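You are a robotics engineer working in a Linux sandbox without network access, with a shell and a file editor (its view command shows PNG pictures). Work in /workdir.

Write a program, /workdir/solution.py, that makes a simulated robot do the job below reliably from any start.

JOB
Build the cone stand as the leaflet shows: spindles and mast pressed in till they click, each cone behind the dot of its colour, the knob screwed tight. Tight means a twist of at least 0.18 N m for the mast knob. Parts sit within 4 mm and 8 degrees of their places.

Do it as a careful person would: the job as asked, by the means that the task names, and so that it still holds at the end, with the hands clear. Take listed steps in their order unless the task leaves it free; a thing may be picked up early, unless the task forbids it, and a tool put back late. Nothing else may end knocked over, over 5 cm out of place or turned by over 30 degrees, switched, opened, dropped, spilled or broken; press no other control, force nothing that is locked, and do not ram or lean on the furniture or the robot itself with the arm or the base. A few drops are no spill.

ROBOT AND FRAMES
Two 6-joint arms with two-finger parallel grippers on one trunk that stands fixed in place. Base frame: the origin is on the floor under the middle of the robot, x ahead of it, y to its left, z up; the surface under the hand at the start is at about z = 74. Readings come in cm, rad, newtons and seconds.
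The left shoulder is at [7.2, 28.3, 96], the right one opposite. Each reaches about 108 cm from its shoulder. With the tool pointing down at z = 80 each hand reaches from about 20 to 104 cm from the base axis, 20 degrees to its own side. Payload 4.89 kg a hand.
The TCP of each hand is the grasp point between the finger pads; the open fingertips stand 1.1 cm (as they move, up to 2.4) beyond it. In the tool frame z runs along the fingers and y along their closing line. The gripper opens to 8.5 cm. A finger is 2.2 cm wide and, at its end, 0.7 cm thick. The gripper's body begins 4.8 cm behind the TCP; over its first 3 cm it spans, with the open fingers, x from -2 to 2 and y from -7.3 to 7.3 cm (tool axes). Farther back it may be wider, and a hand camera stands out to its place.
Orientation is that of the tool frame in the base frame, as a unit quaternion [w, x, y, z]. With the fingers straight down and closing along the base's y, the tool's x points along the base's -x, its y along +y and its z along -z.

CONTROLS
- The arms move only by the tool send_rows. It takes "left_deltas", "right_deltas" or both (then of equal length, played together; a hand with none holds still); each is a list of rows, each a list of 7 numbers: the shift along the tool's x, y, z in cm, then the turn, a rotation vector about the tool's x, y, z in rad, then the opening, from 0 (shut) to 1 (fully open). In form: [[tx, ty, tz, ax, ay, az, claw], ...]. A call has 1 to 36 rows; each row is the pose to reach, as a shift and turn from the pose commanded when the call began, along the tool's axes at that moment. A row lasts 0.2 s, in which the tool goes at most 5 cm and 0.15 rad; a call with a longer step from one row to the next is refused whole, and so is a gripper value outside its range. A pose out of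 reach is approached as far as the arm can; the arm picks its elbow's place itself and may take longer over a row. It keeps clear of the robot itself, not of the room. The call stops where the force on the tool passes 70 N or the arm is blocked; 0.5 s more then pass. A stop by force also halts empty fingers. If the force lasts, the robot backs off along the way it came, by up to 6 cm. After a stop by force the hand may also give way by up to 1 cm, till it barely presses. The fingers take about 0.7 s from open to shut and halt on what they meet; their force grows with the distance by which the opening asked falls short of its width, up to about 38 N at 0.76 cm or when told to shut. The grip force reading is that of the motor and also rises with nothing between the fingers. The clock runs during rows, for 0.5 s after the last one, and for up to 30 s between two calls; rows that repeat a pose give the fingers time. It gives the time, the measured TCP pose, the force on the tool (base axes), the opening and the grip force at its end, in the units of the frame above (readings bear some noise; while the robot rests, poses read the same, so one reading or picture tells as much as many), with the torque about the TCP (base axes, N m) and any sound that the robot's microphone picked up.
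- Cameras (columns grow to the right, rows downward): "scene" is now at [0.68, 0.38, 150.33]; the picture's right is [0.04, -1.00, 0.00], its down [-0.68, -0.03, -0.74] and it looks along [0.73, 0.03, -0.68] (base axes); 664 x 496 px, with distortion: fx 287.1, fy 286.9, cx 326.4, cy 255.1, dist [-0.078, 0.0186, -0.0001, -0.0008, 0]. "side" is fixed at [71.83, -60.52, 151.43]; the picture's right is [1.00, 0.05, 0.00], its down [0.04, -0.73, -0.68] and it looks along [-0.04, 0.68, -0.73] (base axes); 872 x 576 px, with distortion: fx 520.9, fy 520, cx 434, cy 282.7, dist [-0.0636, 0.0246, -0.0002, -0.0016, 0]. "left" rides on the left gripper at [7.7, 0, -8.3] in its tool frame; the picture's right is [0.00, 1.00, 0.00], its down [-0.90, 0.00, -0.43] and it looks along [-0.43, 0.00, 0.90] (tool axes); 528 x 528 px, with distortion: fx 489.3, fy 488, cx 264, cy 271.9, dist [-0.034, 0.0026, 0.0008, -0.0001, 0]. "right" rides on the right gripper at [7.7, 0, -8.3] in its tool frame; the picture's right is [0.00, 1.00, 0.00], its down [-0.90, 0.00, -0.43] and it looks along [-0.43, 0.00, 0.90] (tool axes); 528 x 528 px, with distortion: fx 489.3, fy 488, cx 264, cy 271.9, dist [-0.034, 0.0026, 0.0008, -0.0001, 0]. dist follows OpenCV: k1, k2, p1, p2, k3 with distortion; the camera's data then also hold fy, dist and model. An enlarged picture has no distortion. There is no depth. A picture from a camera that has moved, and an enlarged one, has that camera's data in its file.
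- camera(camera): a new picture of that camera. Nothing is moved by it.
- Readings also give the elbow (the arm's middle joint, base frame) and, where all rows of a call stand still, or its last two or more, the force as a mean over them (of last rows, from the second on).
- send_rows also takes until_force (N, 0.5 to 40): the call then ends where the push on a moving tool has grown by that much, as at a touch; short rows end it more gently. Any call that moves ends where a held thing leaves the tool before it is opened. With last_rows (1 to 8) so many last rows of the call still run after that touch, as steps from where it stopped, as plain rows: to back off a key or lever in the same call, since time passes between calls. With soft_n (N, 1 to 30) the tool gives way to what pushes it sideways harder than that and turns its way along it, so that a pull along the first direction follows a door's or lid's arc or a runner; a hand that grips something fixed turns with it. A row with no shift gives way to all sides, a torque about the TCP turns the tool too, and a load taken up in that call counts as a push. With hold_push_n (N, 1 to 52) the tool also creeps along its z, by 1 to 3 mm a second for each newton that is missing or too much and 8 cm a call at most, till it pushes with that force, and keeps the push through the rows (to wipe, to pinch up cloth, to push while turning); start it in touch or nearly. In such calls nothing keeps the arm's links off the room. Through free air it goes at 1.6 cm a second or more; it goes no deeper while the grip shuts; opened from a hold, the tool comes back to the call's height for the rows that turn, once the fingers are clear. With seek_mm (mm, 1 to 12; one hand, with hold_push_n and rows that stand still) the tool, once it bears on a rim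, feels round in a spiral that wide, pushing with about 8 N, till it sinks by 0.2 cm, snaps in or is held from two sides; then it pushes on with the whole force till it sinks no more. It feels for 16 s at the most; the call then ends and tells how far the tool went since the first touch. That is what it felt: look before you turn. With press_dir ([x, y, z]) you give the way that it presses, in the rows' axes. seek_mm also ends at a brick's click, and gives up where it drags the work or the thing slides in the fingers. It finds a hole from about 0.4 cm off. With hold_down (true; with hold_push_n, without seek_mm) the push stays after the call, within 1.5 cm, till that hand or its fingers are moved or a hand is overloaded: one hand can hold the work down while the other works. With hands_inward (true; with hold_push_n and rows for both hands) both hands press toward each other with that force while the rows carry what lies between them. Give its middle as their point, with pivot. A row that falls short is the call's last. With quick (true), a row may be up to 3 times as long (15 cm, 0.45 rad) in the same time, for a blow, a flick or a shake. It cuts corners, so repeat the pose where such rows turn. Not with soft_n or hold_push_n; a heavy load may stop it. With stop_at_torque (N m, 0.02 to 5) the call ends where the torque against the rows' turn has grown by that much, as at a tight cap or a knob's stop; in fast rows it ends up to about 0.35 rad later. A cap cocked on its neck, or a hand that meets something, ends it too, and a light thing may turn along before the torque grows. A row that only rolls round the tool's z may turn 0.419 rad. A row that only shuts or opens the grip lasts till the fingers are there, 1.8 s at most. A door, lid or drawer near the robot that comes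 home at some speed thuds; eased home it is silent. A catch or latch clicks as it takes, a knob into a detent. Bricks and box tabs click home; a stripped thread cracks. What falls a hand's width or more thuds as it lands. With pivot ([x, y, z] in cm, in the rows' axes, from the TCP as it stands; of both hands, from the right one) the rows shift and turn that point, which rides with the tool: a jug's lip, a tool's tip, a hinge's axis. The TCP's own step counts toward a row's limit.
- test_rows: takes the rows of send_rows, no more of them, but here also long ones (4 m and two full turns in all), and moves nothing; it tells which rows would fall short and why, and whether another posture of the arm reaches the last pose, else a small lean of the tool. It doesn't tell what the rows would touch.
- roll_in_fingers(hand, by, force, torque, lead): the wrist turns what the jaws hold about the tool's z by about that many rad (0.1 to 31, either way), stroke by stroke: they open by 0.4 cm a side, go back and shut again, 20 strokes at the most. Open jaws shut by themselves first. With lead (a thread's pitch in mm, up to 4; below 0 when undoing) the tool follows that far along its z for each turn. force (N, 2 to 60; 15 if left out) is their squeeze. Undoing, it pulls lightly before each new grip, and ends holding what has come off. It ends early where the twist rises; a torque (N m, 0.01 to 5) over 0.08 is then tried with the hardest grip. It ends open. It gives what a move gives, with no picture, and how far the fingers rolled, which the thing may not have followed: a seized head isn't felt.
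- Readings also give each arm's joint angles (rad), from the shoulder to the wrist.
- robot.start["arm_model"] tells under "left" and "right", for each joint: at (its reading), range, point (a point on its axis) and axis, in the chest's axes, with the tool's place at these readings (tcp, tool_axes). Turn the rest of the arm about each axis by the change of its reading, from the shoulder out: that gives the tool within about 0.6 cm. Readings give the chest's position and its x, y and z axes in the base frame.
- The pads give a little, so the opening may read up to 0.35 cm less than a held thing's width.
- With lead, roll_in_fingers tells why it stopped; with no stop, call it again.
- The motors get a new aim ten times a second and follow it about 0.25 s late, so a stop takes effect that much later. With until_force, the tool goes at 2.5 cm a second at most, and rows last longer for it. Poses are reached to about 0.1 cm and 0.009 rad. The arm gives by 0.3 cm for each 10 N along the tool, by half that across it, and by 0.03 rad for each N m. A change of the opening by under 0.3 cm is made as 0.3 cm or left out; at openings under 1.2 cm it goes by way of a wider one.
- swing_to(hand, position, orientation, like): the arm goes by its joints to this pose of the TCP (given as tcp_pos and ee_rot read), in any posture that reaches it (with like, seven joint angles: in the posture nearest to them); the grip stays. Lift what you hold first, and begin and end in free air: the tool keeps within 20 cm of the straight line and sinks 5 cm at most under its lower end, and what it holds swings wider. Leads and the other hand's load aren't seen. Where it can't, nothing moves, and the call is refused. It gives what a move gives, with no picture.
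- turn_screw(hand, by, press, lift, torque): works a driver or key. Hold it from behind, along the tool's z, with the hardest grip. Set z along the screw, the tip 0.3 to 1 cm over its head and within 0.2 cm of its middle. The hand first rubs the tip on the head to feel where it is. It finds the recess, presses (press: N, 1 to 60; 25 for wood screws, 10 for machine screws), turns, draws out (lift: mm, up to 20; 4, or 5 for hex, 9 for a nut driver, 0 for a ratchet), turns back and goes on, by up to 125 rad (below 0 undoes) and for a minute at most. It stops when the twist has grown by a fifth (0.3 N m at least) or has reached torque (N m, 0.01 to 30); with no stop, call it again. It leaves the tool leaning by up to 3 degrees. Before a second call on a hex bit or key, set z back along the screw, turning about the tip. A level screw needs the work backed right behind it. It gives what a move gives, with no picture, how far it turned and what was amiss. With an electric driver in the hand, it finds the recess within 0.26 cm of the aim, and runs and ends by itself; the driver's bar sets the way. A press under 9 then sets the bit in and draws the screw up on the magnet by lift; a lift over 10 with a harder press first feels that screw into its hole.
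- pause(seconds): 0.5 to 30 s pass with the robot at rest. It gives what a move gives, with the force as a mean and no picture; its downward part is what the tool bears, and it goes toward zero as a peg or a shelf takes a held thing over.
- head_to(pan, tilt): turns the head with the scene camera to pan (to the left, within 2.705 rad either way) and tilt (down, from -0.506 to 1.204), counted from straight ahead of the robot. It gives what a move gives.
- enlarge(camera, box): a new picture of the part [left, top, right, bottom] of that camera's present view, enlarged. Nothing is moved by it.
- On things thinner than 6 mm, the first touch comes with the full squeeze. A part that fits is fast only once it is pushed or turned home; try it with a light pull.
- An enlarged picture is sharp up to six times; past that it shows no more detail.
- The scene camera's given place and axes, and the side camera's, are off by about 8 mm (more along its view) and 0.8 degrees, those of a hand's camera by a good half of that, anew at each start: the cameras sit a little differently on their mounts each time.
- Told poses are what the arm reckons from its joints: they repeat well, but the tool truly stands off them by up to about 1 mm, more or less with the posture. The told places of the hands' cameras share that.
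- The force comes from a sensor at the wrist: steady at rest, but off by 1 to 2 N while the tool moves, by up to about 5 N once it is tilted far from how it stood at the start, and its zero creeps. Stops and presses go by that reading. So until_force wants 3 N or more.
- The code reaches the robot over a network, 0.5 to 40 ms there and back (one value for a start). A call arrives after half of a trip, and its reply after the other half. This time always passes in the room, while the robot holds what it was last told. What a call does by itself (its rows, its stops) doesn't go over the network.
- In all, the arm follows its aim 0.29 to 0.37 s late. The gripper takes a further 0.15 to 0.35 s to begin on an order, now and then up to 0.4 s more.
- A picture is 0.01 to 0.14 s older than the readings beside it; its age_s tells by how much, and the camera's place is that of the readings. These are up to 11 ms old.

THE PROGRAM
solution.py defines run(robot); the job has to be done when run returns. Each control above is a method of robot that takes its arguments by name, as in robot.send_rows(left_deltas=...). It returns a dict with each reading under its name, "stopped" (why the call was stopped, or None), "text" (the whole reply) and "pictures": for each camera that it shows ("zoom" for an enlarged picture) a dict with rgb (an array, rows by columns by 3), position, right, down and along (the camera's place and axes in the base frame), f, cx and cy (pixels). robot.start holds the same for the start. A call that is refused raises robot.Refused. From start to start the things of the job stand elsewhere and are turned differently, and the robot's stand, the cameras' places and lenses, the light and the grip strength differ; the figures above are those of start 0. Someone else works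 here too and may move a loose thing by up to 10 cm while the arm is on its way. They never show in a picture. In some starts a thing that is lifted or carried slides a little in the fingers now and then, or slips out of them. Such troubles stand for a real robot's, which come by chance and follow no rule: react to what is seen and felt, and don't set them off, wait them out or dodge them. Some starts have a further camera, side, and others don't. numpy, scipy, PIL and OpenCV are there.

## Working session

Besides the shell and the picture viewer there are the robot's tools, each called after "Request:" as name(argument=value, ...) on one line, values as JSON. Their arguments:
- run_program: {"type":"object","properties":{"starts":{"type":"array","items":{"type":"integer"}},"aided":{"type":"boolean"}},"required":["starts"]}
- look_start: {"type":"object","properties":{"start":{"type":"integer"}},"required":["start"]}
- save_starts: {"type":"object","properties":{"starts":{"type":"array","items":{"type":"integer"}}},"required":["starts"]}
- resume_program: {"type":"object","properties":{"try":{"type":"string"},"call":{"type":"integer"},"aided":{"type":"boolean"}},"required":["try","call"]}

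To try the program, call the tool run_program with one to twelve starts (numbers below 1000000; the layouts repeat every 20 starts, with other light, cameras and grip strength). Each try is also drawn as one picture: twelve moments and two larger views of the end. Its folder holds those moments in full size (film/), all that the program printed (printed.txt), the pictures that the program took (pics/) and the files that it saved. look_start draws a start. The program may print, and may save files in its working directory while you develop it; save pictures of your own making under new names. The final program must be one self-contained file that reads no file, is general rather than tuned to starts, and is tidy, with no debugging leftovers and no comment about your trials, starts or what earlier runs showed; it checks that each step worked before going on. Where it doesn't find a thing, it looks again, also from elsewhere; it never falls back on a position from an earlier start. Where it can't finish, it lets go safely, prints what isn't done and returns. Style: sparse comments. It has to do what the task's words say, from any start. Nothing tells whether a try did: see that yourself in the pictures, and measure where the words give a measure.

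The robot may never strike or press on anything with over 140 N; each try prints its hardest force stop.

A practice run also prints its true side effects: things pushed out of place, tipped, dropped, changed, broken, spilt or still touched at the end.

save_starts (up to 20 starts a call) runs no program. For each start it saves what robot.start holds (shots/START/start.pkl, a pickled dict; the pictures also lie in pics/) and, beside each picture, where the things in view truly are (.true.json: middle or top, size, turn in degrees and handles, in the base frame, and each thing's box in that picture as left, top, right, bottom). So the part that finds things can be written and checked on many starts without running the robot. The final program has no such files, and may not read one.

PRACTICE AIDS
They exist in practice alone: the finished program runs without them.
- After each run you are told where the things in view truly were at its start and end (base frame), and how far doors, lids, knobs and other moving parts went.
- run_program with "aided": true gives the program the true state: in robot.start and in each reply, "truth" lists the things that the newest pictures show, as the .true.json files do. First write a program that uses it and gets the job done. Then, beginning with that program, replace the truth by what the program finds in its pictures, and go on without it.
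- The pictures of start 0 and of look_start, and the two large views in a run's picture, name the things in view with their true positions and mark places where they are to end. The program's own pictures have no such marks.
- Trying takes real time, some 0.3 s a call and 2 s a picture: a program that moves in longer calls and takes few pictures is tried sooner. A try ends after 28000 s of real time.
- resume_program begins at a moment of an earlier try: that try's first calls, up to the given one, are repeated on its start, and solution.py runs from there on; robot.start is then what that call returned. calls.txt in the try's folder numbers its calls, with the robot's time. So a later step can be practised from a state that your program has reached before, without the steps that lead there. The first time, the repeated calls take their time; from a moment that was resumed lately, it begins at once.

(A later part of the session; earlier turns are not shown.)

Request:
run_program(starts=[100,104,42,47,50,58], aided=true)

```text
start 100: the program ran to its end; ended at 382 s after 186 calls; force stops 0; side effects: none; picture: runs/038_start100/film.png
truly, at the start (base frame, cm): cone stand base middle [78.7, 5.8, 76.8], turned -102.0 degrees; felt pad middle [70.6, 26.5, 76.8], turned -93.0 degrees; cone holder middle [63.3, 33.1, 75.5], turned 1.0 degrees; felt pad middle [79.1, 26.0, 76.8], turned -93.0 degrees; cone holder middle [79.6, 34.0, 77.2], turned -93.0 degrees; felt pad middle [87.6, 25.5, 76.8], turned -93.0 degrees; cone holder middle [92.4, 0.5, 75.5], turned 61.0 degrees; embroidery cone middle [77.5, -12.7, 79.0], turned -88.0 degrees; embroidery cone middle [86.3, -12.3, 79.0], turned -88.0 degrees; embroidery cone middle [68.7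, -13.0, 79.0], turned -88.0 degrees; thread guide middle [78.1, -28.3, 75.9], turned 2.0 degrees; spindle middle [71.5, 40.3, 78.6], turned -93.0 degrees; spindle middle [80.0, 39.8, 78.6], turned -93.0 degrees; spindle middle [88.4, 39.3, 78.6], turned -93.0 degrees; square mast middle [87.8, -19.6, 83.8], turned -88.0 degrees; mast knob middle [68.9, -22.3, 75.6], turned -88.0 degrees
truly, at the end (base frame, cm): cone stand base middle [78.7, 5.8, 76.8], turned -102.0 degrees; felt pad middle [70.8, 26.6, 76.8], turned -93.0 degrees; cone holder middle [63.3, 33.1, 75.5], turned 1.0 degrees; felt pad middle [79.5, 25.8, 76.8], turned -90.0 degrees; cone holder middle [79.7, 34.0, 77.2], turned -93.0 degrees; felt pad middle [87.8, 25.5, 76.8], turned -92.0 degrees; cone holder middle [92.4, 0.5, 75.5], turned 61.0 degrees; embroidery cone middle [77.5, -12.7, 79.0], turned -88.0 degrees; embroidery cone middle [86.3, -12.3, 79.0], turned -88.0 degrees; embroidery cone middle [68.7, -13.0, 79.0], turned -88.0 degrees; thread guide middle [78.1, -28.3, 75.9], turned 2.0 degrees; spindle middle [77.4, 6.1, 78.5], turned -120.0 degrees; spindle middle [78.9, 13.4, 78.5], turned -47.0 degrees; spindle middle [75.8, -1.3, 78.5], turned -132.0 degrees; square mast middle [87.8, -19.6, 83.8], turned -88.0 degrees; mast knob middle [68.9, -22.3, 75.6], turned -88.0 degrees
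112 check_hold the spindle is no longer held
149 check_hold the spindle is no longer held
235 check_hold the spindle is no longer held

start 104: the program ran to its end; ended at 794 s after 272 calls; force stops 0; side effects: none; picture: runs/038_start104/film.png
truly, at the start (base frame, cm): cone stand base middle [70.8, -2.0, 76.8], turned -79.0 degrees; felt pad middle [65.5, 16.5, 76.8], turned -90.0 degrees; cone holder middle [57.2, 12.5, 75.5], turned 90.0 degrees; felt pad middle [74.0, 16.5, 76.8], turned -90.0 degrees; cone holder middle [74.0, 24.5, 77.2], turned -90.0 degrees; felt pad middle [82.5, 16.5, 76.8], turned -90.0 degrees; cone holder middle [89.4, 31.8, 75.5], turned -70.0 degrees; embroidery cone middle [70.3, -21.1, 79.0], turned -87.0 degrees; embroidery cone middle [79.0, -20.6, 79.0], turned -87.0 degrees; embroidery cone middle [61.5, -21.6, 79.0], turned -87.0 degrees; thread guide middle [71.1, -36.8, 75.9], turned 3.0 degrees; spindle middle [65.5, 30.3, 78.6], turned -90.0 degrees; spindle middle [74.0, 30.3, 78.6], turned -90.0 degrees; spindle middle [82.5, 30.3, 78.6], turned -90.0 degrees; square mast middle [80.6, -27.8, 83.8], turned -87.0 degrees; mast knob middle [61.8, -30.9, 75.6], turned -87.0 degrees
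truly, at the end (base frame, cm): cone stand base middle [70.8, -2.0, 76.8], turned -79.0 degrees; felt pad middle [65.5, 16.5, 76.8], turned -90.0 degrees; cone holder middle [57.2, 12.5, 75.5], turned 90.0 degrees; felt pad middle [74.0, 16.5, 76.8], turned -90.0 degrees; cone holder middle [74.0, 24.5, 77.2], turned -90.0 degrees; felt pad middle [82.5, 16.5, 76.8], turned -90.0 degrees; cone holder middle [89.4, 31.8, 75.5], turned -70.0 degrees; embroidery cone middle [70.3, -21.1, 79.0], turned -87.0 degrees; embroidery cone middle [79.0, -20.6, 79.0], turned -87.0 degrees; embroidery cone middle [61.5, -21.6, 79.0], turned -87.0 degrees; thread guide middle [71.1, -36.8, 75.9], turned 3.0 degrees; spindle middle [68.1, 5.1, 78.5], turned -109.0 degrees; spindle middle [70.8, -9.6, 78.5], turned -94.0 degrees; spindle middle [69.4, -2.3, 78.5], turned -129.0 degrees; square mast middle [80.6, -27.8, 83.8], turned -87.0 degrees; mast knob middle [61.8, -30.9, 75.6], turned -87.0 degrees
135 check_hold the spindle is no longer held
185 check_hold the spindle is no longer held
229 examine the spindle is not where it was
Trying again, since the spindle is not where it was.
312 examine the spindle is not where it was
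Trying again, since the spindle is not where it was.
584 examine the spindle is not where it was
Trying again, since the spindle is not where it was.
609 examine the spindle is not where it was
Trying again, since the spindle is not where it was.

start 42: the program ran to its end; ended at 477 s after 221 calls; force stops 0; side effects: none; picture: runs/038_start42/film.png
truly, at the start (base frame, cm): cone stand base middle [75.4, -8.7, 76.8], turned -77.0 degrees; felt pad middle [64.6, 11.7, 76.8], turned -87.0 degrees; cone holder middle [84.8, 22.6, 77.2], turned -82.0 degrees; felt pad middle [73.1, 12.2, 76.8], turned -87.0 degrees; cone holder middle [72.7, 20.1, 77.2], turned -87.0 degrees; felt pad middle [81.6, 12.6, 76.8], turned -87.0 degrees; cone holder middle [62.0, -1.3, 75.5], turned -158.0 degrees; embroidery cone middle [73.1, -28.8, 79.0], turned -90.0 degrees; embroidery cone middle [81.9, -28.7, 79.0], turned -90.0 degrees; embroidery cone middle [64.3, -28.8, 79.0], turned -90.0 degrees; thread guide middle [73.2, -44.5, 75.9], turned 0.0 degrees; spindle middle [63.9, 25.5, 78.6], turned -87.0 degrees; spindle middle [72.4, 25.9, 78.6], turned -87.0 degrees; spindle middle [80.9, 26.4, 78.6], turned -87.0 degrees; square mast middle [83.1, -36.0, 83.8], turned -90.0 degrees; mast knob middle [64.1, -38.1, 75.6], turned -90.0 degrees
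truly, at the end (base frame, cm): cone stand base middle [75.4, -8.7, 76.8], turned -77.0 degrees; felt pad middle [65.2, 12.0, 76.8], turned -87.0 degrees; cone holder middle [85.3, 22.9, 77.2], turned -82.0 degrees; felt pad middle [73.4, 12.4, 76.8], turned -93.0 degrees; cone holder middle [73.3, 20.6, 77.2], turned -87.0 degrees; felt pad middle [82.1, 12.9, 76.8], turned -87.0 degrees; cone holder middle [62.0, -1.3, 75.5], turned -158.0 degrees; embroidery cone middle [73.1, -28.8, 79.0], turned -90.0 degrees; embroidery cone middle [81.9, -28.7, 79.0], turned -90.0 degrees; embroidery cone middle [64.3, -28.8, 79.0], turned -90.0 degrees; thread guide middle [73.2, -44.5, 75.9], turned 0.0 degrees; spindle middle [72.4, -1.7, 78.5], turned 15.0 degrees; spindle middle [75.7, -16.3, 78.5], turned 124.0 degrees; spindle middle [74.1, -9.0, 78.5], turned -119.0 degrees; square mast middle [83.1, -36.0, 83.8], turned -90.0 degrees; mast knob middle [64.1, -38.1, 75.6], turned -90.0 degrees
104 check_hold the spindle is no longer held
126 take there is no room to grip the spindle
Trying again, since there is no room to grip the spindle.
149 check_hold the spindle is no longer held
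400 check_hold the spindle is no longer held

start 47: the program crashed; ended at 1302 s after 372 calls; force stops 0; side effects: none; picture: runs/038_start47/film.png
truly, at the start (base frame, cm): cone stand base middle [69.8, -2.7, 76.8], turned -78.0 degrees; felt pad middle [58.3, 16.9, 76.8], turned -92.0 degrees; cone holder middle [64.2, 37.8, 75.5], turned 90.0 degrees; felt pad middle [66.8, 16.6, 76.8], turned -92.0 degrees; cone holder middle [67.0, 24.6, 77.2], turned -92.0 degrees; felt pad middle [75.3, 16.3, 76.8], turned -92.0 degrees; cone holder middle [50.3, 19.6, 75.5], turned 48.0 degrees; embroidery cone middle [69.9, -21.8, 79.0], turned -92.0 degrees; embroidery cone middle [78.7, -22.1, 79.0], turned -92.0 degrees; embroidery cone middle [61.1, -21.6, 79.0], turned -92.0 degrees; thread guide middle [69.5, -37.5, 75.9], turned -2.0 degrees; spindle middle [58.7, 30.6, 78.6], turned -92.0 degrees; spindle middle [67.2, 30.4, 78.6], turned -92.0 degrees; spindle middle [75.7, 30.1, 78.6], turned -92.0 degrees; square mast middle [79.7, -29.4, 83.8], turned -92.0 degrees; mast knob middle [60.7, -30.9, 75.6], turned -92.0 degrees
truly, at the end (base frame, cm): cone stand base middle [69.8, -2.7, 76.8], turned -78.0 degrees; felt pad middle [58.5, 17.1, 76.8], turned -91.0 degrees; cone holder middle [64.2, 37.8, 75.5], turned 90.0 degrees; felt pad middle [48.0, -1.0, 74.3], turned -105.0 degrees; cone holder middle [67.1, 24.8, 77.2], turned -91.0 degrees; felt pad middle [75.4, 16.7, 76.8], turned -91.0 degrees; cone holder middle [50.3, 19.6, 75.5], turned 48.0 degrees; embroidery cone middle [69.9, -21.8, 79.0], turned -92.0 degrees; embroidery cone middle [78.7, -22.1, 79.0], turned -92.0 degrees; embroidery cone middle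 [61.1, -21.6, 79.0], turned -92.0 degrees; thread guide middle [69.5, -37.5, 75.9], turned -2.0 degrees; spindle middle [68.5, -3.0, 78.5], turned -125.0 degrees; spindle middle [67.8, 9.9, 76.2], turned -172.0 degrees; spindle middle [67.0, 4.3, 78.5], turned -110.0 degrees; square mast middle [79.7, -29.4, 83.8], turned -92.0 degrees; mast knob middle [60.7, -30.9, 75.6], turned -92.0 degrees
p(p.pose @ t @ g.pose)); return _take(s, p, h, g, t)
                                                                                                      ~~~~~^^^^^^^^^^^^^^^
  File "solution.py", line 1452, in approach
    scene.examine(part, [*views, hand.look()])
    ~~~~~~~~~~~~~^^^^^^^^^^^^^^^^^^^^^^^^^^^^^
  File "solution.py", line 1843, in g
    try: r = f(self, *a, **k)
             ~^^^^^^^^^^^^^^^
  File "solution.py", line 1274, in examine
    raise Trouble(f'the {kind.name} is not where it was')
<run_path>.Trouble: the spindle is not where it was

During handling of the above exception, another exception occurred:

Traceback (most recent call last):
  File "solution.py", line 1893, in run
    try: _run(Spy(robot))
         ~~~~^^^^^^^^^^^^
  File "solution.py", line 1808, in run
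    builder.build()
    ~~~~~~~~~~~~~^^
  File "solution.py", line 1800, in build
    self.fill([(kind, Pose((*hole, z))) for kind, hole in zip(kinds, HOLES)])
    ~~~~~~~~~^^^^^^^^^^^^^^^^^^^^^^^^^^^^^^^^^^^^^^^^^^^^^^^^^^^^^^^^^^^^^^^^
  File "solution.py", line 1931, in fill
    try: return _fill(s, places)
                ~~~~~^^^^^^^^^^^
  File "solution.py", line 1779, in fill
    self.recover()
    ~~~~~~~~~~~~^^
  File "solution.py", line 1843, in g
    try: r = f(self, *a, **k)
             ~^^^^^^^^^^^^^^^
  File "solution.py", line 1580, in recover
    hand.set_opening(max(hand.opening, min(hand.width + 1.5, FULL_OPENING)))
    ~~~~~~~~~~~~~~~~^^^^^^^^^^^^^^^^^^^^^^^^^^^^^^^^^^^^^^^^^^^^^^^^^^^^^^^^
  File "solution.py", line 872, in set_opening
    if not self.send(np.zeros((1, 6))):
           ~~~~~~~~~^^^^^^^^^^^^^^^^^^
  File "solution.py", line 802, in send
    self.play(steps, self.opening if openings is None else openings, **options)
    ~~~~~~~~~^^^^^^^^^^^^^^^^^^^^^^^^^^^^^^^^^^^^^^^^^^^^^^^^^^^^^^^^^^^^^^^^^^
  File "solution.py", line 796, in play
    self.reply = self.robot.send_rows(**{f'{self.side}_deltas': rows.tolist()}, **options)
                 ~~~~~~~~~~~~~~~~~~~~^^^^^^^^^^^^^^^^^^^^^^^^^^^^^^^^^^^^^^^^^^^^^^^^^^^^^
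  File "solution.py", line 1831, in call
    if NOW[0] > globals().get('CAP', 1500): raise SystemError('time cap')
                                            ^^^^^^^^^^^^^^^^^^^^^^^^^^^^^
SystemError: time cap

start 50: the program ran to its end; ended at 420 s after 204 calls; force stops 0; side effects: none; picture: runs/038_start50/film.png
truly, at the start (base frame, cm): cone stand base middle [64.0, 0.2, 76.8], turned -109.0 degrees; felt pad middle [55.5, 21.5, 76.8], turned -90.0 degrees; cone holder middle [50.1, 40.7, 75.5], turned 82.0 degrees; felt pad middle [64.0, 21.5, 76.8], turned -90.0 degrees; cone holder middle [64.0, 29.5, 77.2], turned -90.0 degrees; felt pad middle [72.5, 21.5, 76.8], turned -90.0 degrees; cone holder middle [76.6, 43.1, 75.5], turned 84.0 degrees; embroidery cone middle [62.1, -18.4, 79.0], turned -90.0 degrees; embroidery cone middle [70.9, -18.4, 79.0], turned -90.0 degrees; embroidery cone middle [53.3, -18.3, 79.0], turned -90.0 degrees; thread guide middle [62.1, -34.1, 75.9], turned 0.0 degrees; spindle middle [55.5, 35.3, 78.6], turned -90.0 degrees; spindle middle [64.0, 35.3, 78.6], turned -90.0 degrees; spindle middle [72.5, 35.3, 78.6], turned -90.0 degrees; square mast middle [72.1, -25.7, 83.8], turned -90.0 degrees; mast knob middle [53.1, -27.6, 75.6], turned -90.0 degrees
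truly, at the end (base frame, cm): cone stand base middle [64.0, 0.2, 76.8], turned -109.0 degrees; felt pad middle [55.5, 21.5, 76.8], turned -90.0 degrees; cone holder middle [50.1, 40.7, 75.5], turned 82.0 degrees; felt pad middle [64.0, 21.5, 76.8], turned -90.0 degrees; cone holder middle [64.0, 29.5, 77.2], turned -90.0 degrees; felt pad middle [72.5, 21.4, 76.8], turned -90.0 degrees; cone holder middle [76.6, 43.1, 75.5], turned 84.0 degrees; embroidery cone middle [62.1, -18.4, 79.0], turned -90.0 degrees; embroidery cone middle [70.9, -18.4, 79.0], turned -90.0 degrees; embroidery cone middle [53.3, -18.3, 79.0], turned -90.0 degrees; thread guide middle [62.1, -34.1, 75.9], turned 0.0 degrees; spindle middle [62.7, 0.7, 78.5], turned -123.0 degrees; spindle middle [65.1, 7.8, 78.5], turned 40.0 degrees; spindle middle [60.3, -6.4, 78.5], turned -33.0 degrees; square mast middle [72.1, -25.7, 83.8], turned -90.0 degrees; mast knob middle [53.1, -27.6, 75.6], turned -90.0 degrees
119 check_hold the spindle is no longer held
285 check_hold the spindle is no longer held
321 check_hold the spindle is no longer held

start 58: the program ran to its end; ended at 469 s after 208 calls; force stops 0; side effects: none; picture: runs/038_start58/film.png
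truly, at the start (base frame, cm): cone stand base middle [68.6, 1.4, 76.8], turned -98.0 degrees; felt pad middle [57.3, 23.2, 76.8], turned -97.0 degrees; cone holder middle [80.9, 44.1, 75.5], turned -57.0 degrees; felt pad middle [65.7, 22.2, 76.8], turned -97.0 degrees; cone holder middle [66.7, 30.2, 77.2], turned -97.0 degrees; felt pad middle [74.2, 21.2, 76.8], turned -97.0 degrees; cone holder middle [74.1, 44.1, 75.5], turned 50.0 degrees; embroidery cone middle [68.4, -17.7, 79.0], turned -84.0 degrees; embroidery cone middle [77.2, -16.7, 79.0], turned -84.0 degrees; embroidery cone middle [59.7, -18.6, 79.0], turned -84.0 degrees; thread guide middle [70.1, -33.3, 75.9], turned 6.0 degrees; spindle middle [58.9, 36.9, 78.6], turned -97.0 degrees; spindle middle [67.4, 35.9, 78.6], turned -97.0 degrees; spindle middle [75.8, 34.9, 78.6], turned -97.0 degrees; square mast middle [79.2, -23.9, 83.8], turned -84.0 degrees; mast knob middle [60.5, -27.9, 75.6], turned -84.0 degrees
truly, at the end (base frame, cm): cone stand base middle [68.6, 1.4, 76.8], turned -98.0 degrees; felt pad middle [57.3, 23.2, 76.8], turned -97.0 degrees; cone holder middle [80.9, 44.1, 75.5], turned -57.0 degrees; felt pad middle [65.7, 22.2, 76.8], turned -97.0 degrees; cone holder middle [66.7, 30.2, 77.2], turned -97.0 degrees; felt pad middle [74.2, 21.2, 76.8], turned -97.0 degrees; cone holder middle [74.1, 44.1, 75.5], turned 50.0 degrees; embroidery cone middle [68.4, -17.7, 79.0], turned -84.0 degrees; embroidery cone middle [77.2, -16.7, 79.0], turned -84.0 degrees; embroidery cone middle [59.7, -18.6, 79.0], turned -84.0 degrees; thread guide middle [70.1, -33.3, 75.9], turned 6.0 degrees; spindle middle [66.2, -5.9, 78.5], turned -134.0 degrees; spindle middle [68.3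, 9.0, 78.5], turned -68.0 degrees; spindle middle [67.3, 1.6, 78.5], turned 87.0 degrees; square mast middle [79.2, -23.9, 83.8], turned -84.0 degrees; mast knob middle [60.5, -27.9, 75.6], turned -84.0 degrees
106 check_hold the spindle is no longer held
204 check_hold the spindle is no longer held
246 examine the spindle is not where it was
Trying again, since the spindle is not where it was.
292 check_hold the spindle is no longer held
```

```bash
cd /workdir; ./lg 038_start47 'DROP|find |examine|!!|hunt|plan|DONE|move_aside|drag|make_room|take ' 230 | sed -n 12,140p
```

```text
 42 86.5 examine spindle [67.27 30.36 74.4 ] ax[ 0. 0 1.] yaw0 m[0.71 0.64] w[0.52 0.56] tint0.38 ERR[ 0.06 -0.04 -0.1 ] tilt0 yaw-92.0
 44 89.1 examine spindle [67.29 30.37 74.37] ax[ 0. 0 1.] yaw0 m[0.67 0.62] w[0.49 0.48] tint0.36 ERR[ 0.09 -0.03 -0.13] tilt0 yaw-92.0
 47 94.7 take hold [0.04 0. 8.21] ax[0 0. -1.] yaw180 w1.21
 51 101.6 DROP spindle [66.94 4.32 85.42] ax[0. 0. 1.] yaw-18
 53 102.8 !! check_hold Trouble the spindle is no longer held
 59 110.8 find ('felt pad', ['[75.16 16.36 76.48] ax[0. 0. 1.] yaw-0 ERR[-0.14 0.06 -0.02] tilt0 yaw-92.0', 'None', '[58.17 16.83 76.5 ] ax[0. 0. 1.] yaw-0 ERR[-0.13 -0.07 0. ] tilt0 yaw-92.0'])
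 59 110.8 find ('felt pad', ['[75.16 16.36 76.48] ax[0. 0. 1.] yaw-0 ERR[-0.14 0.06 -0.02] tilt0 yaw-92.0', '[66.77 16.2 77.4 ] ax[ 0.15 -0.64 0.75] yaw-86 ERR[-0.09 0. -0.07] tilt41 yaw-96.0', '[58.17 16.83 76.5 ] ax[0. 0. 1.] ya
 59 110.8 find ('spindle', ['[58.72 30.66 74.32] ax[ 0. 0 1.] yaw0 ERR[ 0.02 0.06 -0.18] tilt0 yaw-92.0', '[75.68 30.12 74.39] ax[ 0. 0 1.] yaw0 ERR[-0.03 0.02 -0.11] tilt0 yaw-92.0', '[67.22 13.92 76.27] ax[ 0.16 -0.98 0.07] yaw1
 59 110.8 hunt ok
 59 110.8 ways_to_take ('spindle', 262, np.float64(1.7))
 59 110.8 plan spindle left z4.6 tilt1.10 w1.2/2.9 [68.04 8.84 77.88] ax[-0.06 0.39 -0.92] yaw-81
 61 138.2 examine spindle [67.15 14.05 76.51] ax[ 0.2 -0.98 -0.07] yaw-82 m[0.43 0.6 ] w[0.18 0.3 ] tint1.00 ERR[-0.02 0.05 -0.17] tilt93 yaw-180.0
 64 143.6 examine spindle [67.16 14.04 76.61] ax[ 0.2 -0.98 -0.07] yaw-82 m[0.59 0.6 ] w[0.3 0.33] tint1.00 ERR[0 0.04 -0.07] tilt93 yaw-180.0
 67 149.1 take hold [-3.96 0. 3.69] ax[ 0.89 0. -0.46] yaw180 w1.15
 71 154.8 DROP spindle [67.39 13.17 88.61] ax[ 0.1 -0.99 0.12] yaw37
 73 156.0 !! check_hold Trouble the spindle is no longer held
 80 168.4 find ('felt pad', ['[75.16 16.36 76.48] ax[0. 0. 1.] yaw-0 ERR[-0.14 0.06 -0.02] tilt0 yaw-92.0', '[66.77 16.54 76.42] ax[0. 0. 1.] yaw-0 ERR[-0.03 0.04 -0.08] tilt0 yaw-93.0', '[58.17 16.83 76.5 ] ax[0. 0. 1.] yaw-0 ERR
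 80 168.4 find ('spindle', ['[58.72 30.66 74.32] ax[ 0. 0 1.] yaw0 ERR[ 0.02 0.06 -0.18] tilt0 yaw-92.0', '[75.68 30.12 74.39] ax[ 0. 0 1.] yaw0 ERR[-0.03 0.02 -0.11] tilt0 yaw-92.0', 'None'])
 80 168.4 find ('spindle', ['[58.72 30.66 74.32] ax[ 0. 0 1.] yaw0 ERR[ 0.02 0.06 -0.18] tilt0 yaw-92.0', '[75.68 30.12 74.39] ax[ 0. 0 1.] yaw0 ERR[-0.03 0.02 -0.11] tilt0 yaw-92.0', 'None'])
 84 204.3 find ('spindle', ['[58.72 30.66 74.32] ax[ 0. 0 1.] yaw0 ERR[ 0.02 0.06 -0.18] tilt0 yaw-92.0', '[75.68 30.12 74.39] ax[ 0. 0 1.] yaw0 ERR[-0.03 0.02 -0.11] tilt0 yaw-92.0', 'None'])
 88 221.3 find ('spindle', ['[58.72 30.66 74.32] ax[ 0. 0 1.] yaw0 ERR[ 0.02 0.06 -0.18] tilt0 yaw-92.0', '[75.68 30.12 74.39] ax[ 0. 0 1.] yaw0 ERR[-0.03 0.02 -0.11] tilt0 yaw-92.0', 'None'])
 92 241.5 find ('spindle', ['[58.72 30.66 74.32] ax[ 0. 0 1.] yaw0 ERR[ 0.02 0.06 -0.18] tilt0 yaw-92.0', '[75.68 30.12 74.39] ax[ 0. 0 1.] yaw0 ERR[-0.03 0.02 -0.11] tilt0 yaw-92.0', '[66.96 13.37 74.08] ax[ 0.17 -0.89 0.43] yaw6
 92 241.5 hunt ok
 92 241.5 ways_to_take ('spindle', 190, np.float64(2.6))
 92 241.5 plan spindle left z6.7 tilt0.94 w1.2/2.9 [68.22 7.18 78.34] ax[-0.06 0.18 -0.98] yaw100
 94 260.6 examine spindle [66.98 13.31 74.08] ax[ 0.17 -0.89 0.43] yaw-83 m[0.62 0.65] w[0.18 0.24] tint1.00 ERR[-0.11 0.08 -0.36] tilt89 yaw-165.0
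 96 264.3 examine spindle [66.95 13.66 76.1 ] ax[ 0.19 -0.98 0.02] yaw-128 m[0.59 0.68] w[0.22 0.35] tint1.00 ERR[-0.08 0.04 0 ] tilt89 yaw-165.0
100 271.3 take hold [4.97 0. 6.04] ax[-0.81 0. -0.58] yaw180 w1.15
103 275.8 DROP spindle [66.95 13.67 90.76] ax[ 0.18 -0.98 0.02] yaw-134
105 277.0 !! check_hold Trouble the spindle is no longer held
111 286.5 find ('spindle', ['[58.72 30.66 74.32] ax[ 0. 0 1.] yaw0 ERR[ 0.02 -0.04 -0.18] tilt0 yaw-92.0', '[75.68 30.12 74.39] ax[ 0. 0 1.] yaw0 ERR[-0.03 0.02 -0.11] tilt0 yaw-92.0', 'None'])
111 286.5 find ('spindle', ['[58.72 30.66 74.32] ax[ 0. 0 1.] yaw0 ERR[ 0.02 -0.04 -0.18] tilt0 yaw-92.0', '[75.68 30.12 74.39] ax[ 0. 0 1.] yaw0 ERR[-0.03 0.02 -0.11] tilt0 yaw-92.0', 'None'])
115 322.2 find ('spindle', ['[58.72 30.66 74.32] ax[ 0. 0 1.] yaw0 ERR[ 0.02 -0.04 -0.18] tilt0 yaw-92.0', '[75.68 30.12 74.39] ax[ 0. 0 1.] yaw0 ERR[-0.03 0.02 -0.11] tilt0 yaw-92.0', '[68.17 4.55 75.23] ax[-0.18 0.98 0 ] yaw-80 
115 322.2 hunt ok
115 322.2 ways_to_take ('spindle', 82, np.float64(5.0))
115 322.2 plan spindle left z6.7 tilt1.10 w1.2/2.9 [66.85 11.77 76.49] ax[ 0.08 -0.45 -0.89] yaw100
117 339.0 !! examine Trouble the spindle is not where it was
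124 349.1 find ('spindle', ['[58.72 30.66 74.32] ax[ 0. 0 1.] yaw0 ERR[ 0.02 -0.04 -0.18] tilt0 yaw-92.0', '[75.68 30.12 74.39] ax[ 0. 0 1.] yaw0 ERR[-0.03 0.02 -0.11] tilt0 yaw-92.0', 'None'])
124 349.1 find ('spindle', ['[58.72 30.66 74.32] ax[ 0. 0 1.] yaw0 ERR[ 0.02 -0.04 -0.18] tilt0 yaw-92.0', '[75.68 30.12 74.39] ax[ 0. 0 1.] yaw0 ERR[-0.03 0.02 -0.11] tilt0 yaw-92.0', 'None'])
128 384.8 find ('spindle', ['[58.72 30.66 74.32] ax[ 0. 0 1.] yaw0 ERR[ 0.02 -0.04 -0.18] tilt0 yaw-92.0', '[75.68 30.12 74.39] ax[ 0. 0 1.] yaw0 ERR[-0.03 0.02 -0.11] tilt0 yaw-92.0', 'None'])
132 403.9 find ('spindle', ['[58.72 30.66 74.32] ax[ 0. 0 1.] yaw0 ERR[ 0.02 -0.04 -0.18] tilt0 yaw-92.0', '[75.68 30.12 74.39] ax[ 0. 0 1.] yaw0 ERR[-0.03 0.02 -0.11] tilt0 yaw-92.0', 'None'])
136 426.3 find ('spindle', ['[58.72 30.66 74.32] ax[ 0. 0 1.] yaw0 ERR[ 0.02 -0.04 -0.18] tilt0 yaw-92.0', '[75.68 30.12 74.39] ax[ 0. 0 1.] yaw0 ERR[-0.03 0.02 -0.11] tilt0 yaw-92.0', 'None'])
140 442.7 find ('spindle', ['[58.72 30.66 74.32] ax[ 0. 0 1.] yaw0 ERR[ 0.02 -0.04 -0.18] tilt0 yaw-92.0', '[75.68 30.12 74.39] ax[ 0. 0 1.] yaw0 ERR[-0.03 0.02 -0.11] tilt0 yaw-92.0', 'None'])
145 467.7 find ('spindle', ['[58.72 30.66 74.32] ax[ 0. 0 1.] yaw0 ERR[ 0.02 -0.04 -0.18] tilt0 yaw-92.0', '[75.68 30.12 74.39] ax[ 0. 0 1.] yaw0 ERR[-0.03 0.02 -0.11] tilt0 yaw-92.0', 'None'])
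149 481.0 find ('spindle', ['[58.72 30.66 74.32] ax[ 0. 0 1.] yaw0 ERR[ 0.02 -0.04 -0.18] tilt0 yaw-92.0', '[75.68 30.12 74.39] ax[ 0. 0 1.] yaw0 ERR[-0.03 0.02 -0.11] tilt0 yaw-92.0', 'None'])
154 504.9 find ('spindle', ['[58.72 30.66 74.32] ax[ 0. 0 1.] yaw0 ERR[ 0.02 -0.04 -0.18] tilt0 yaw-92.0', '[75.68 30.12 74.39] ax[ 0. 0 1.] yaw0 ERR[-0.03 0.02 -0.11] tilt0 yaw-92.0', 'None'])
158 511.6 find ('spindle', ['[58.72 30.66 74.32] ax[ 0. 0 1.] yaw0 ERR[ 0.02 -0.04 -0.18] tilt0 yaw-92.0', '[75.68 30.12 74.39] ax[ 0. 0 1.] yaw0 ERR[-0.03 0.02 -0.11] tilt0 yaw-92.0', 'None'])
163 522.9 find ('spindle', ['[58.72 30.66 74.32] ax[ 0. 0 1.] yaw0 ERR[ 0.02 -0.04 -0.18] tilt0 yaw-92.0', '[75.68 30.12 74.39] ax[ 0. 0 1.] yaw0 ERR[-0.03 0.02 -0.11] tilt0 yaw-92.0', 'None'])
167 531.4 find ('spindle', ['[58.72 30.66 74.32] ax[ 0. 0 1.] yaw0 ERR[ 0.02 -0.04 -0.18] tilt0 yaw-92.0', '[75.68 30.12 74.39] ax[ 0. 0 1.] yaw0 ERR[-0.03 0.02 -0.11] tilt0 yaw-92.0', '[ 84.87 -65.84 78.43] ax[-0.01 1. 0.03] yaw4
167 531.4 hunt ok
167 531.4 ways_to_take ('spindle', 18, np.float64(0.7))
167 531.4 plan spindle left z6.7 tilt0.00 w1.2/2.9 [75.68 30.12 82.51] ax[0 0. -1.] yaw-180
170 559.8 examine spindle [75.79 30.1 74.36] ax[ 0. 0 1.] yaw0 m[0.68 0.69] w[0.49 0.57] tint0.33 ERR[ 0.09 0. -0.14] tilt0 yaw-92.0
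172 562.4 examine spindle [75.78 30.11 74.4 ] ax[ 0. 0 1.] yaw0 m[0.64 0.65] w[0.5 0.55] tint0.33 ERR[ 0.07 0.01 -0.1 ] tilt0 yaw-92.0
177 570.5 take hold [ 0.03 0 8.11] ax[0 0. -1.] yaw180 w1.21
190 590.1 finish ==== DONE spindle
190 590.1 ways_to_take ('spindle', 28, np.float64(0.6))
190 590.1 plan spindle left z6.7 tilt0.00 w1.2/2.9 [58.72 30.66 82.43] ax[0 0. -1.] yaw-180
192 593.2 examine spindle [58.78 30.65 74.34] ax[ 0. 0 1.] yaw0 m[0.65 0.66] w[0.5 0.55] tint0.39 ERR[ 0.08 -0.06 -0.16] tilt0 yaw-92.0
194 595.7 examine spindle [58.73 30.65 74.46] ax[ 0. 0 1.] yaw0 m[0.65 0.65] w[0.52 0.54] tint0.39 ERR[ 0.03 -0.05 -0.04] tilt0 yaw-92.0
196 600.1 take hold [-0.09 0 8.12] ax[ 0. 0. -1.] yaw180 w1.21
208 619.1 finish ==== DONE spindle
208 619.1 ways_to_take ('spindle', 176, np.float64(2.3))
208 619.1 plan spindle right z4.6 tilt0.79 w1.2/2.9 [ 84.75 -60.28 79.61] ax[ 0.04 -0.68 -0.73] yaw89
212 631.4 !! examine Trouble the spindle is not where it was
219 642.3 find ('spindle', ['None'])
219 642.3 find ('spindle', ['None'])
223 678.0 find ('spindle', ['None'])
227 704.1 find ('spindle', ['None'])
231 713.5 find ('spindle', ['None'])
235 737.0 find ('spindle', ['None'])
239 750.4 find ('spindle', ['None'])
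243 772.5 find ('spindle', ['None'])
248 795.3 find ('spindle', ['None'])
252 812.6 find ('spindle', ['None'])
256 826.4 find ('spindle', ['None'])
260 833.3 find ('spindle', ['None'])
260 833.3 hunt ok
260 833.3 ways_to_take ('felt pad', 28, np.float64(2.6))
260 833.3 plan felt pad left z0.3 tilt0.00 w5.4/7.1 [66.77 16.54 77.92] ax[0 0 -1.] yaw165
262 837.8 examine felt pad [66.8 16.53 76.46] ax[ 0. 0 1.] yaw-15 m[0.62 0.64] w[0.58 0.59] tint1.00 ERR[ 0. -0.07 -0.04] tilt0 yaw-93.0
264 841.7 examine felt pad [66.79 16.54 76.53] ax[ 0. 0 1.] yaw-15 m[0.56 0.56] w[0.52 0.53] tint1.00 ERR[-0.01 -0.06 0.03] tilt0 yaw-93.0
268 849.3 take hold [-0.02 0. 1.71] ax[0 0. -1.] yaw180 w5.00
276 861.6 move_aside True
281 869.7 find ('spindle', ['[67.4 -2.44 77.41] ax[-0.03 -0.01 1. ] yaw-0 ERR[-1.24 0.52 3. ] tilt0 yaw-125.0'])
281 869.7 hunt ok
281 869.7 ways_to_take ('spindle', 28, np.float64(1.0))
281 869.7 plan spindle right z6.7 tilt0.00 w1.2/2.9 [67.13 -2.51 85.52] ax[ 0.03 0.01 -1. ] yaw-165
284 897.7 !! examine Trouble the spindle is not where it was
290 905.9 find ('spindle', ['[68.54 7.43 74.76] ax[-0.13 0.99 0.05] yaw-180 ERR[ 0.21 1.59 -1.24] tilt89 yaw-172.0'])
290 905.9 hunt ok
290 905.9 ways_to_take ('spindle', 0, [])
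290 905.9 move_aside False
290 905.9 ways_to_take ('spindle', 24, np.float64(20.2))
290 905.9 ways_to_take ('spindle', 54, np.float64(10.0))
290 905.9 ways_to_take ('spindle', 2, np.float64(24.4))
290 905.9 ways_to_take ('spindle', 2, np.float64(21.0))
290 905.9 ways_to_take ('spindle', 6, np.float64(17.7))
290 905.9 ways_to_take ('spindle', 68, np.float64(12.6))
290 905.9 ways_to_take ('spindle', 55, np.float64(15.5))
290 905.9 ways_to_take ('spindle', 30, np.float64(15.6))
290 905.9 ways_to_take ('spindle', 70, np.float64(8.6))
290 905.9 plan spindle left z4.6 tilt1.57 w0.0/0.0 [68.22 11.88 77.96] ax[-0.09 0.03 -0.99] yaw-172
293 942.9 examine spindle [68.19 7.39 74.97] ax[-0.04 1. 0.05] yaw-25 m[0.38 0.35] w[0.29 0.23] tint0.89 ERR[ 0.21 1.58 -1.04] tilt89 yaw-172.0
296 948.5 !! examine Trouble the spindle is not where it was
303 958.4 find ('spindle', ['None'])
303 958.4 find ('spindle', ['[68.35 7.25 75.03] ax[-0.21 0.91 0.36] yaw103 ERR[-0.32 1.07 0.32] tilt89 yaw-172.0'])
303 958.4 hunt ok
303 958.4 ways_to_take ('spindle', 194, np.float64(1.7))
303 958.4 plan spindle right z4.6 tilt0.79 w1.2/2.9 [67.25 11.98 77.99] ax[ 0.09 -0.39 -0.92] yaw-77
306 997.7 !! examine Trouble the spindle is not where it was
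314 1013.0 find ('spindle', ['None'])
314 1013.0 find ('spindle', ['None'])
318 1048.7 find ('spindle', ['None'])
322 1065.8 find ('spindle', ['None'])
326 1081.2 find ('spindle', ['None'])
330 1102.6 find ('spindle', ['None'])
335 1128.4 find ('spindle', ['None'])
339 1141.2 find ('spindle', ['None'])
344 1165.4 find ('spindle', ['None'])
348 1172.1 find ('spindle', ['None'])
353 1181.2 find ('spindle', ['None'])
357 1189.5 find ('spindle', ['None'])
357 1189.5 hunt ok
362 1220.6 find ('spindle', ['None'])
362 1220.6 find ('spindle', ['None'])
366 1259.5 find ('spindle', ['None'])
366 1259.5 find ('spindle', ['[65.38 -5.96 73.84] ax[-0.27 0.21 0.94] yaw113 ERR[-4.23 -2.12 -0.8 ] tilt0 yaw-125.0'])
366 1259.5 hunt ok
```

View /workdir/runs/038_start47/film.png

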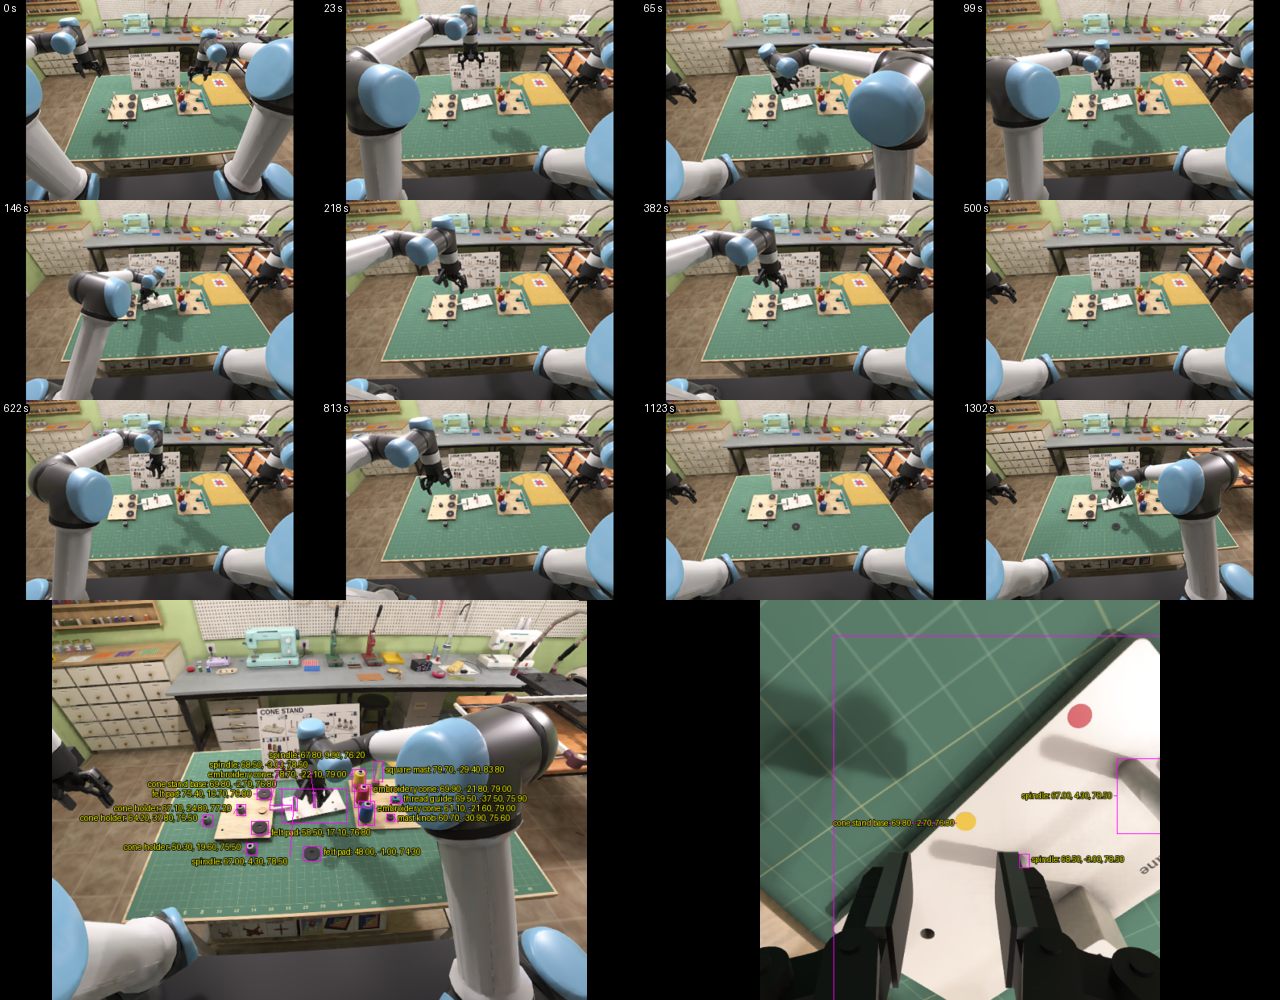

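```bash
cd /workdir && ./lg 038_start47 'cam|find |hunt|examine|!!' 120 | awk '$1>=104 && $1<=130' | cut -c1-120; ls runs/038_start47/pics | head -50 | tr '\n' ' '; cat t_hunt.py; cat dev.py | head -80; cat mont.py
```

```text
105 277.0 !! check_hold Trouble the spindle is no longer held
111 286.5 find ('spindle', ['[58.72 30.66 74.32] ax[ 0. 0 1.] yaw0 ERR[ 0.02 -0.04 -0.18] tilt0 yaw-92.0', '[75.68 30.12
111 286.5 find ('spindle', ['[58.72 30.66 74.32] ax[ 0. 0 1.] yaw0 ERR[ 0.02 -0.04 -0.18] tilt0 yaw-92.0', '[75.68 30.12
115 322.2 find ('spindle', ['[58.72 30.66 74.32] ax[ 0. 0 1.] yaw0 ERR[ 0.02 -0.04 -0.18] tilt0 yaw-92.0', '[75.68 30.12
115 322.2 hunt ok
117 339.0 !! examine Trouble the spindle is not where it was
124 349.1 find ('spindle', ['[58.72 30.66 74.32] ax[ 0. 0 1.] yaw0 ERR[ 0.02 -0.04 -0.18] tilt0 yaw-92.0', '[75.68 30.12
124 349.1 find ('spindle', ['[58.72 30.66 74.32] ax[ 0. 0 1.] yaw0 ERR[ 0.02 -0.04 -0.18] tilt0 yaw-92.0', '[75.68 30.12
128 384.8 find ('spindle', ['[58.72 30.66 74.32] ax[ 0. 0 1.] yaw0 ERR[ 0.02 -0.04 -0.18] tilt0 yaw-92.0', '[75.68 30.12
000_left.json 000_left.png 000_right.json 000_right.png 000_scene.json 000_scene.png 000_side.json 000_side.png 006_right.json 006_right.png 008_right.json 008_right.png 012_left.json 012_left.png 015_left.json 015_left.png 017_left.json 017_left.png 020_left.json 020_left.png 022_left.json 022_left.png 025_left.json 025_left.png 027_left.json 027_left.png 030_left.json 030_left.png 032_left.json 032_left.png 038_right.json 038_right.png 040_right.json 040_right.png 043_right.json 043_right.png 045_right.json 045_right.png 048_right.json 048_right.png 054_left.json 054_left.png 056_left.json 056_left.png 067_left.json 067_left.png 072_left.json 072_left.png 075_left.json 075_left.png from dev import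 *
import dev
_s=open('/workdir/src/f_scene.py').read(); _k="                if self.could_rest(kind, fine.pose, relief):\n"; assert _k in _s
exec(_s.replace(_k,"                DBG(kind,view,rough,fine,self.could_rest(kind, fine.pose, relief))\n"+_k),dev.__dict__); Scene=dev.Scene
TN={'cone holder':HOLDER,'square mast':MAST,'mast knob':KNOB,'spindle':SPINDLE,'felt pad':PAD,'thread guide':GUIDE}
def scene_at(run,calls,kind,cache={}):
    """scene from the truth of the given views; parts of this kind that are not upright or are near `lost` have no pose"""
    if run not in cache: cache[run]=runviews('runs/'+run)
    b,V,T0=cache[run]; sc=Scene(); sc.table=b.scene.table; sc.set_base(b.scene.base); sc.first_views=b.views+b.close
    views=[V[n] for n in calls]; things=[]
    for v in views[::-1]:
        for t in v.truth:
            if not any(u['name']==t['name'] and norm(np.array(u['centre'])-t['centre'])<.5 for u in things): things.append(t)
    sc.table.add(views); true=[]; cones=list(CONES.values())
    for t in things:
        if t['name']=='cone stand base': continue
        k=TN.get(t['name']) or next(c for c in sorted(cones,key=lambda c:-max(tint(c.shape,Pose(np.array(t['centre'])-4.2*UP),v) for v in views)))
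        p=np.r_[t['centre'][:2],t['foot_top_z'][0]]; R=spin(np.radians(t['yaw']))
        if k is GUIDE: p=p+R@[0,2.45,0]; R=R@spin(-np.pi/2)
        off=sc.base.local(p); seated=t['tilt']<5 and min(norm(off[:2]-h) for h in HOLES+[SOCKET])<.5
        if k is kind and not seated and (t['tilt']>3 or KIT[k]==1 or not any(norm(np.array(u[3]['centre'])-t['centre'])<.5 for u in T0)): true.append(t); continue
        if t['tilt']>5 and not(k is PAD and t['tilt']>175): continue
        if sc.missing(k):
            part=sc.missing(k)[0]; part.pose=Pose(p,R)
            if seated: part.seat=sc.base.inverse()@part.pose
    for part in sc.missing(kind)[max(1,len(true)):]: part.pose=Pose([0,0,0])
    return sc,views,true
CASES=[('020_start10',(515,517),MAST),('020_start6',(436,438),MAST),('020_start6',(445,447),MAST),('020_start6',(569,571),GUIDE),('020_start6',(569,571),SPINDLE),('020_start10',(515,517),SPINDLE),('020_start10',(84,86),SPINDLE),('020_start6',(96,98),SPINDLE),
 ('020_start10',(875,877),GUIDE),('020_start10',(1004,1006),KNOB),('020_start10',(1004,1006),GUIDE),('020_start10',(84,86),PAD),('020_start6',(96,98),PAD),
 ('027_start73',(92,94),SPINDLE),('027_start73',(101,103),SPINDLE),('027_start63',(624,626),GUIDE),('027_start62',(591,593),KNOB),('027_start68',(75,77),SPINDLE),('027_start69',(474,476),KNOB),
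 ('028_start62',(75,77),SPINDLE),('028_start62',(85,87),SPINDLE),('028_start62',(93,95),SPINDLE),('028_start63',(386,388),MAST),('028_start63',(390,392),MAST),('028_start63',(461,463),MAST),('028_start73',(428,430),MAST),('028_start73',(432,434),MAST)]
if __name__=='__main__':
    import dev; ims=[]
    for k in list(map(int,sys.argv[1:])) or range(len(CASES)):
        run,calls,kind=CASES[k]; sc,views,true=scene_at(run,calls,kind); t=time.time(); out=[]
        if not true: print(k,'no truth'); continue
        c=np.array(true[0]['centre']); parts=sc.missing(kind)
        def DBG(kind,view,rough,fine,ok):
            m=fine.pose.place(kind.shape.middle); d=min(norm(m-u['centre']) for u in true)
            sco=(quality(kind,rough)+2*quality(kind,fine))/3-sc.handicap(kind,fine,views,sc.relief())
            out.append((sco,'%s s%.2f r%.2f/%.2f f%.2f/%.2f n%d d%.1f ax%.2f'%('T' if d<1.9 else 'F',sco,rough.match,rough.worst,fine.match,fine.worst,len(fine.matches),d,fine.pose.axis[2]),ok))
        dev.DBG=DBG
        sc.look_for(kind,views,c+[3,2,0],bool(os.environ.get('TH')))
        print(k,run,kind.name,'tilt',[u['tilt'] for u in true],[p.pose and round(float(min(norm(p.middle-u['centre']) for u in true)),2) for p in parts],'%.0fs'%(time.time()-t))
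        out.sort(reverse=True); print('     ',*[o[1]+'!'*(not o[2]) for o in out if o[1][0]=='T'][:1],'|',*[o[1] for o in out if o[1][0]=='F' and o[2]][:2],sep='  ',flush=True)
        ims+=[label(draw(v,[(p.shape,p.pose) for p in parts if p.pose],c,11,300),str(k)) for v in views]
    sheet(ims,4,'/workdir/v/%s.png'%os.environ.get('OUT','a'))
import pickle,json,numpy as np,cv2,glob,time,sys
np.set_printoptions(precision=3,suppress=True,linewidth=200)
for f in sorted(glob.glob('/workdir/'+__import__('os').environ.get('SRC','src')+'/*.py')): exec(compile(open(f).read(),f,'exec'))
STARTS=[0,1,2,3,4,5,8,9,11,13,16,18]
class FakeHand:
    def __init__(s,side): s.side=side; s.mount=MOUNT
    def set(s,last):
        s.pose=Pose(last[s.side+'_tcp_pos'],Rotation.from_quat(np.roll(last[s.side+'_ee_rot'],-1)).as_matrix()); s.width=last[s.side+'_gripper_width']; return s
def load(path,mounts=None):
    start,rec=pickle.load(open(path,'rb')); H={k:FakeHand(k) for k in ('left','right')}; V=[]
    for e in rec:
        side,last,r=e[:3]; v=View(H[side].set(last),r['pictures'][side]); v.tag=e[3] if len(e)>3 else 'cal'; v.truth=r.get('truth'); v.raw=r['pictures'][side]['rgb']; V.append(v)
    for h in H.values():
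        c=[v for v in V if v.hand is h][0].tones; h.mat_tone=np.median(c[(c[...,0]<-.1)&(c[...,1]<.1)],0)
    if mounts:
        for k in H: H[k].mount=Pose(*mounts[k])
    return start,H,V
def load13(s): return load(f'/workdir/runs/013_start{s}/rec.pkl',pickle.load(open(f'/workdir/cal/{s}.pkl','rb')))
NAMES={'cone stand base':'base','spindle':'spindle','felt pad':'pad','cone holder':'holder','embroidery cone':'cone','square mast':'mast','thread guide':'guide','mast knob':'knob'}
def truths(T):
    out=[]; cones=iter(CONE_COLOURS)
    for t in T:
        k=NAMES[t['name']]; p=np.r_[t['centre'][:2],t['foot_top_z'][0]]; R=spin(np.radians(t['yaw']))
        sh=BASE if k=="base" else ({"spindle":SPINDLE,"pad":PAD,"holder":HOLDER,"mast":MAST,"guide":GUIDE,"knob":KNOB}.get(k) or CONES[next(cones)]).shape
        if k=='guide': p=p+R@[0,2.45,0]; R=R@spin(-np.pi/2)
        out.append((k,sh,Pose(p,R),t))
    return out
def draw(view,items,around=None,half=None,size=400,others=()):
    if around is None: c=np.array([263.5,263.5]); h=264
    else: c=view.project(np.array(around)); h=half*489/norm(view.camera.p-around)
    k=size/(2*h); M=np.array([[k,0,size/2-k*c[0]],[0,k,size/2-k*c[1]]])
    im=cv2.warpAffine(view.raw,M,(size,size),flags=cv2.INTER_CUBIC)
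    for sh,po in items:
        pts,n,_=view.outline(sh,po,others)
        for u in view.project(pts): cv2.circle(im,tuple(np.round((M@np.r_[u,1])*16).astype(int)),14,(255,0,255),-1,cv2.LINE_AA,4)
    return im
def label(im,t): cv2.putText(im,t,(3,14),0,.45,(0,0,0),3); cv2.putText(im,t,(3,14),0,.45,(255,255,0),1); return im
def sheet(ims,cols,path='/workdir/v/a.png'):
    while len(ims)%cols: ims.append(ims[0]*0)
    cv2.imwrite(path,np.vstack([np.hstack(ims[i:i+cols]) for i in range(0,len(ims),cols)])[...,::-1])
import os,copy
class Pic(dict):
    def __missing__(s,k):
        if k=='rgb': return cv2.imread(s['file'])[...,::-1].copy()
        raise KeyError(k)
def record(run):
    start,rec=pickle.load(open(run+'/rec.pkl','rb'))[:2]
    files=sorted(f for f in glob.glob(run+'/pics/*.png') if not os.path.basename(f).startswith('000')); files.sort(key=lambda f:int(os.path.basename(f).split('_')[0])); k=0
    for e in rec:
        if e[0]=='camera':
            for c,p in list(e[2]['pictures'].items()): e[2]['pictures'][c]=Pic(p,file=files[k])
            k+=1
    return start,rec
class Replay:
    class Refused(Exception): pass
    def __init__(s,run): s.start,s.rec=record(run); s.i=0
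    def __getattr__(s,name):
        def call(**k):
            e=s.rec[s.i]; s.i+=1; assert e[0]==name,(s.i,e[0],name); return e[2]
        return call
def runviews(run):
    """views of a run by call number, the builder after calibration (parts not found), truth at the start"""
    start,rec=record(run); r=Replay(run); b=Builder(r); b.scene.take_stock=lambda *a,**k:None; cache=run+'/cal.pkl'
    H={h.side:h for h in b.hands}; V={}
    if os.path.exists(cache): m=pickle.load(open(cache,'rb'))
    else:
        b.survey()
        m={k:(h.mount.p,h.mount.R,h.mat_tone) for k,h in H.items()}; m['base']=b.scene.base.p,b.scene.base.R; m['n']=r.i; pickle.dump(m,open(cache,'wb'))
    b=Builder(r); H={h.side:h for h in b.hands}
    for k,h in H.items(): h.mount=Pose(*m[k][:2]); h.mat_tone=m[k][2]
    b.scene.set_base(Pose(*m['base']))
    class Lazy(dict):
        def __getitem__(s,i):
            v=dict.__getitem__(s,i)
            if not isinstance(v,View):
                h,reply,p=v; old=h.reply; h.reply=reply; v=View(h,p); v.raw=p['rgb']; v.truth=rec[i-1][2].get('truth'); h.reply=old; s[i]=v
            return v
    V=Lazy()
    for i,e in enumerate(rec):
        if e[0]=='camera':
import sys
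from PIL import Image, ImageDraw
def mont(files,out,cols=3,size=528):
    rows=(len(files)+cols-1)//cols
    W=Image.new('RGB',(cols*size,rows*size))
    for k,f in enumerate(files):
        im=Image.open(f).convert('RGB'); s=size/max(im.size); im=im.resize((int(im.width*s),int(im.height*s)),Image.LANCZOS)
        ImageDraw.Draw(im).text((3,3),'/'.join(f.split('/')[-1:]),fill=(255,255,0))
        W.paste(im,((k%cols)*size,(k//cols)*size))
    W.save(out)
if __name__=='__main__':
    mont(sys.argv[4:],sys.argv[1],int(sys.argv[2]),int(sys.argv[3]))
```

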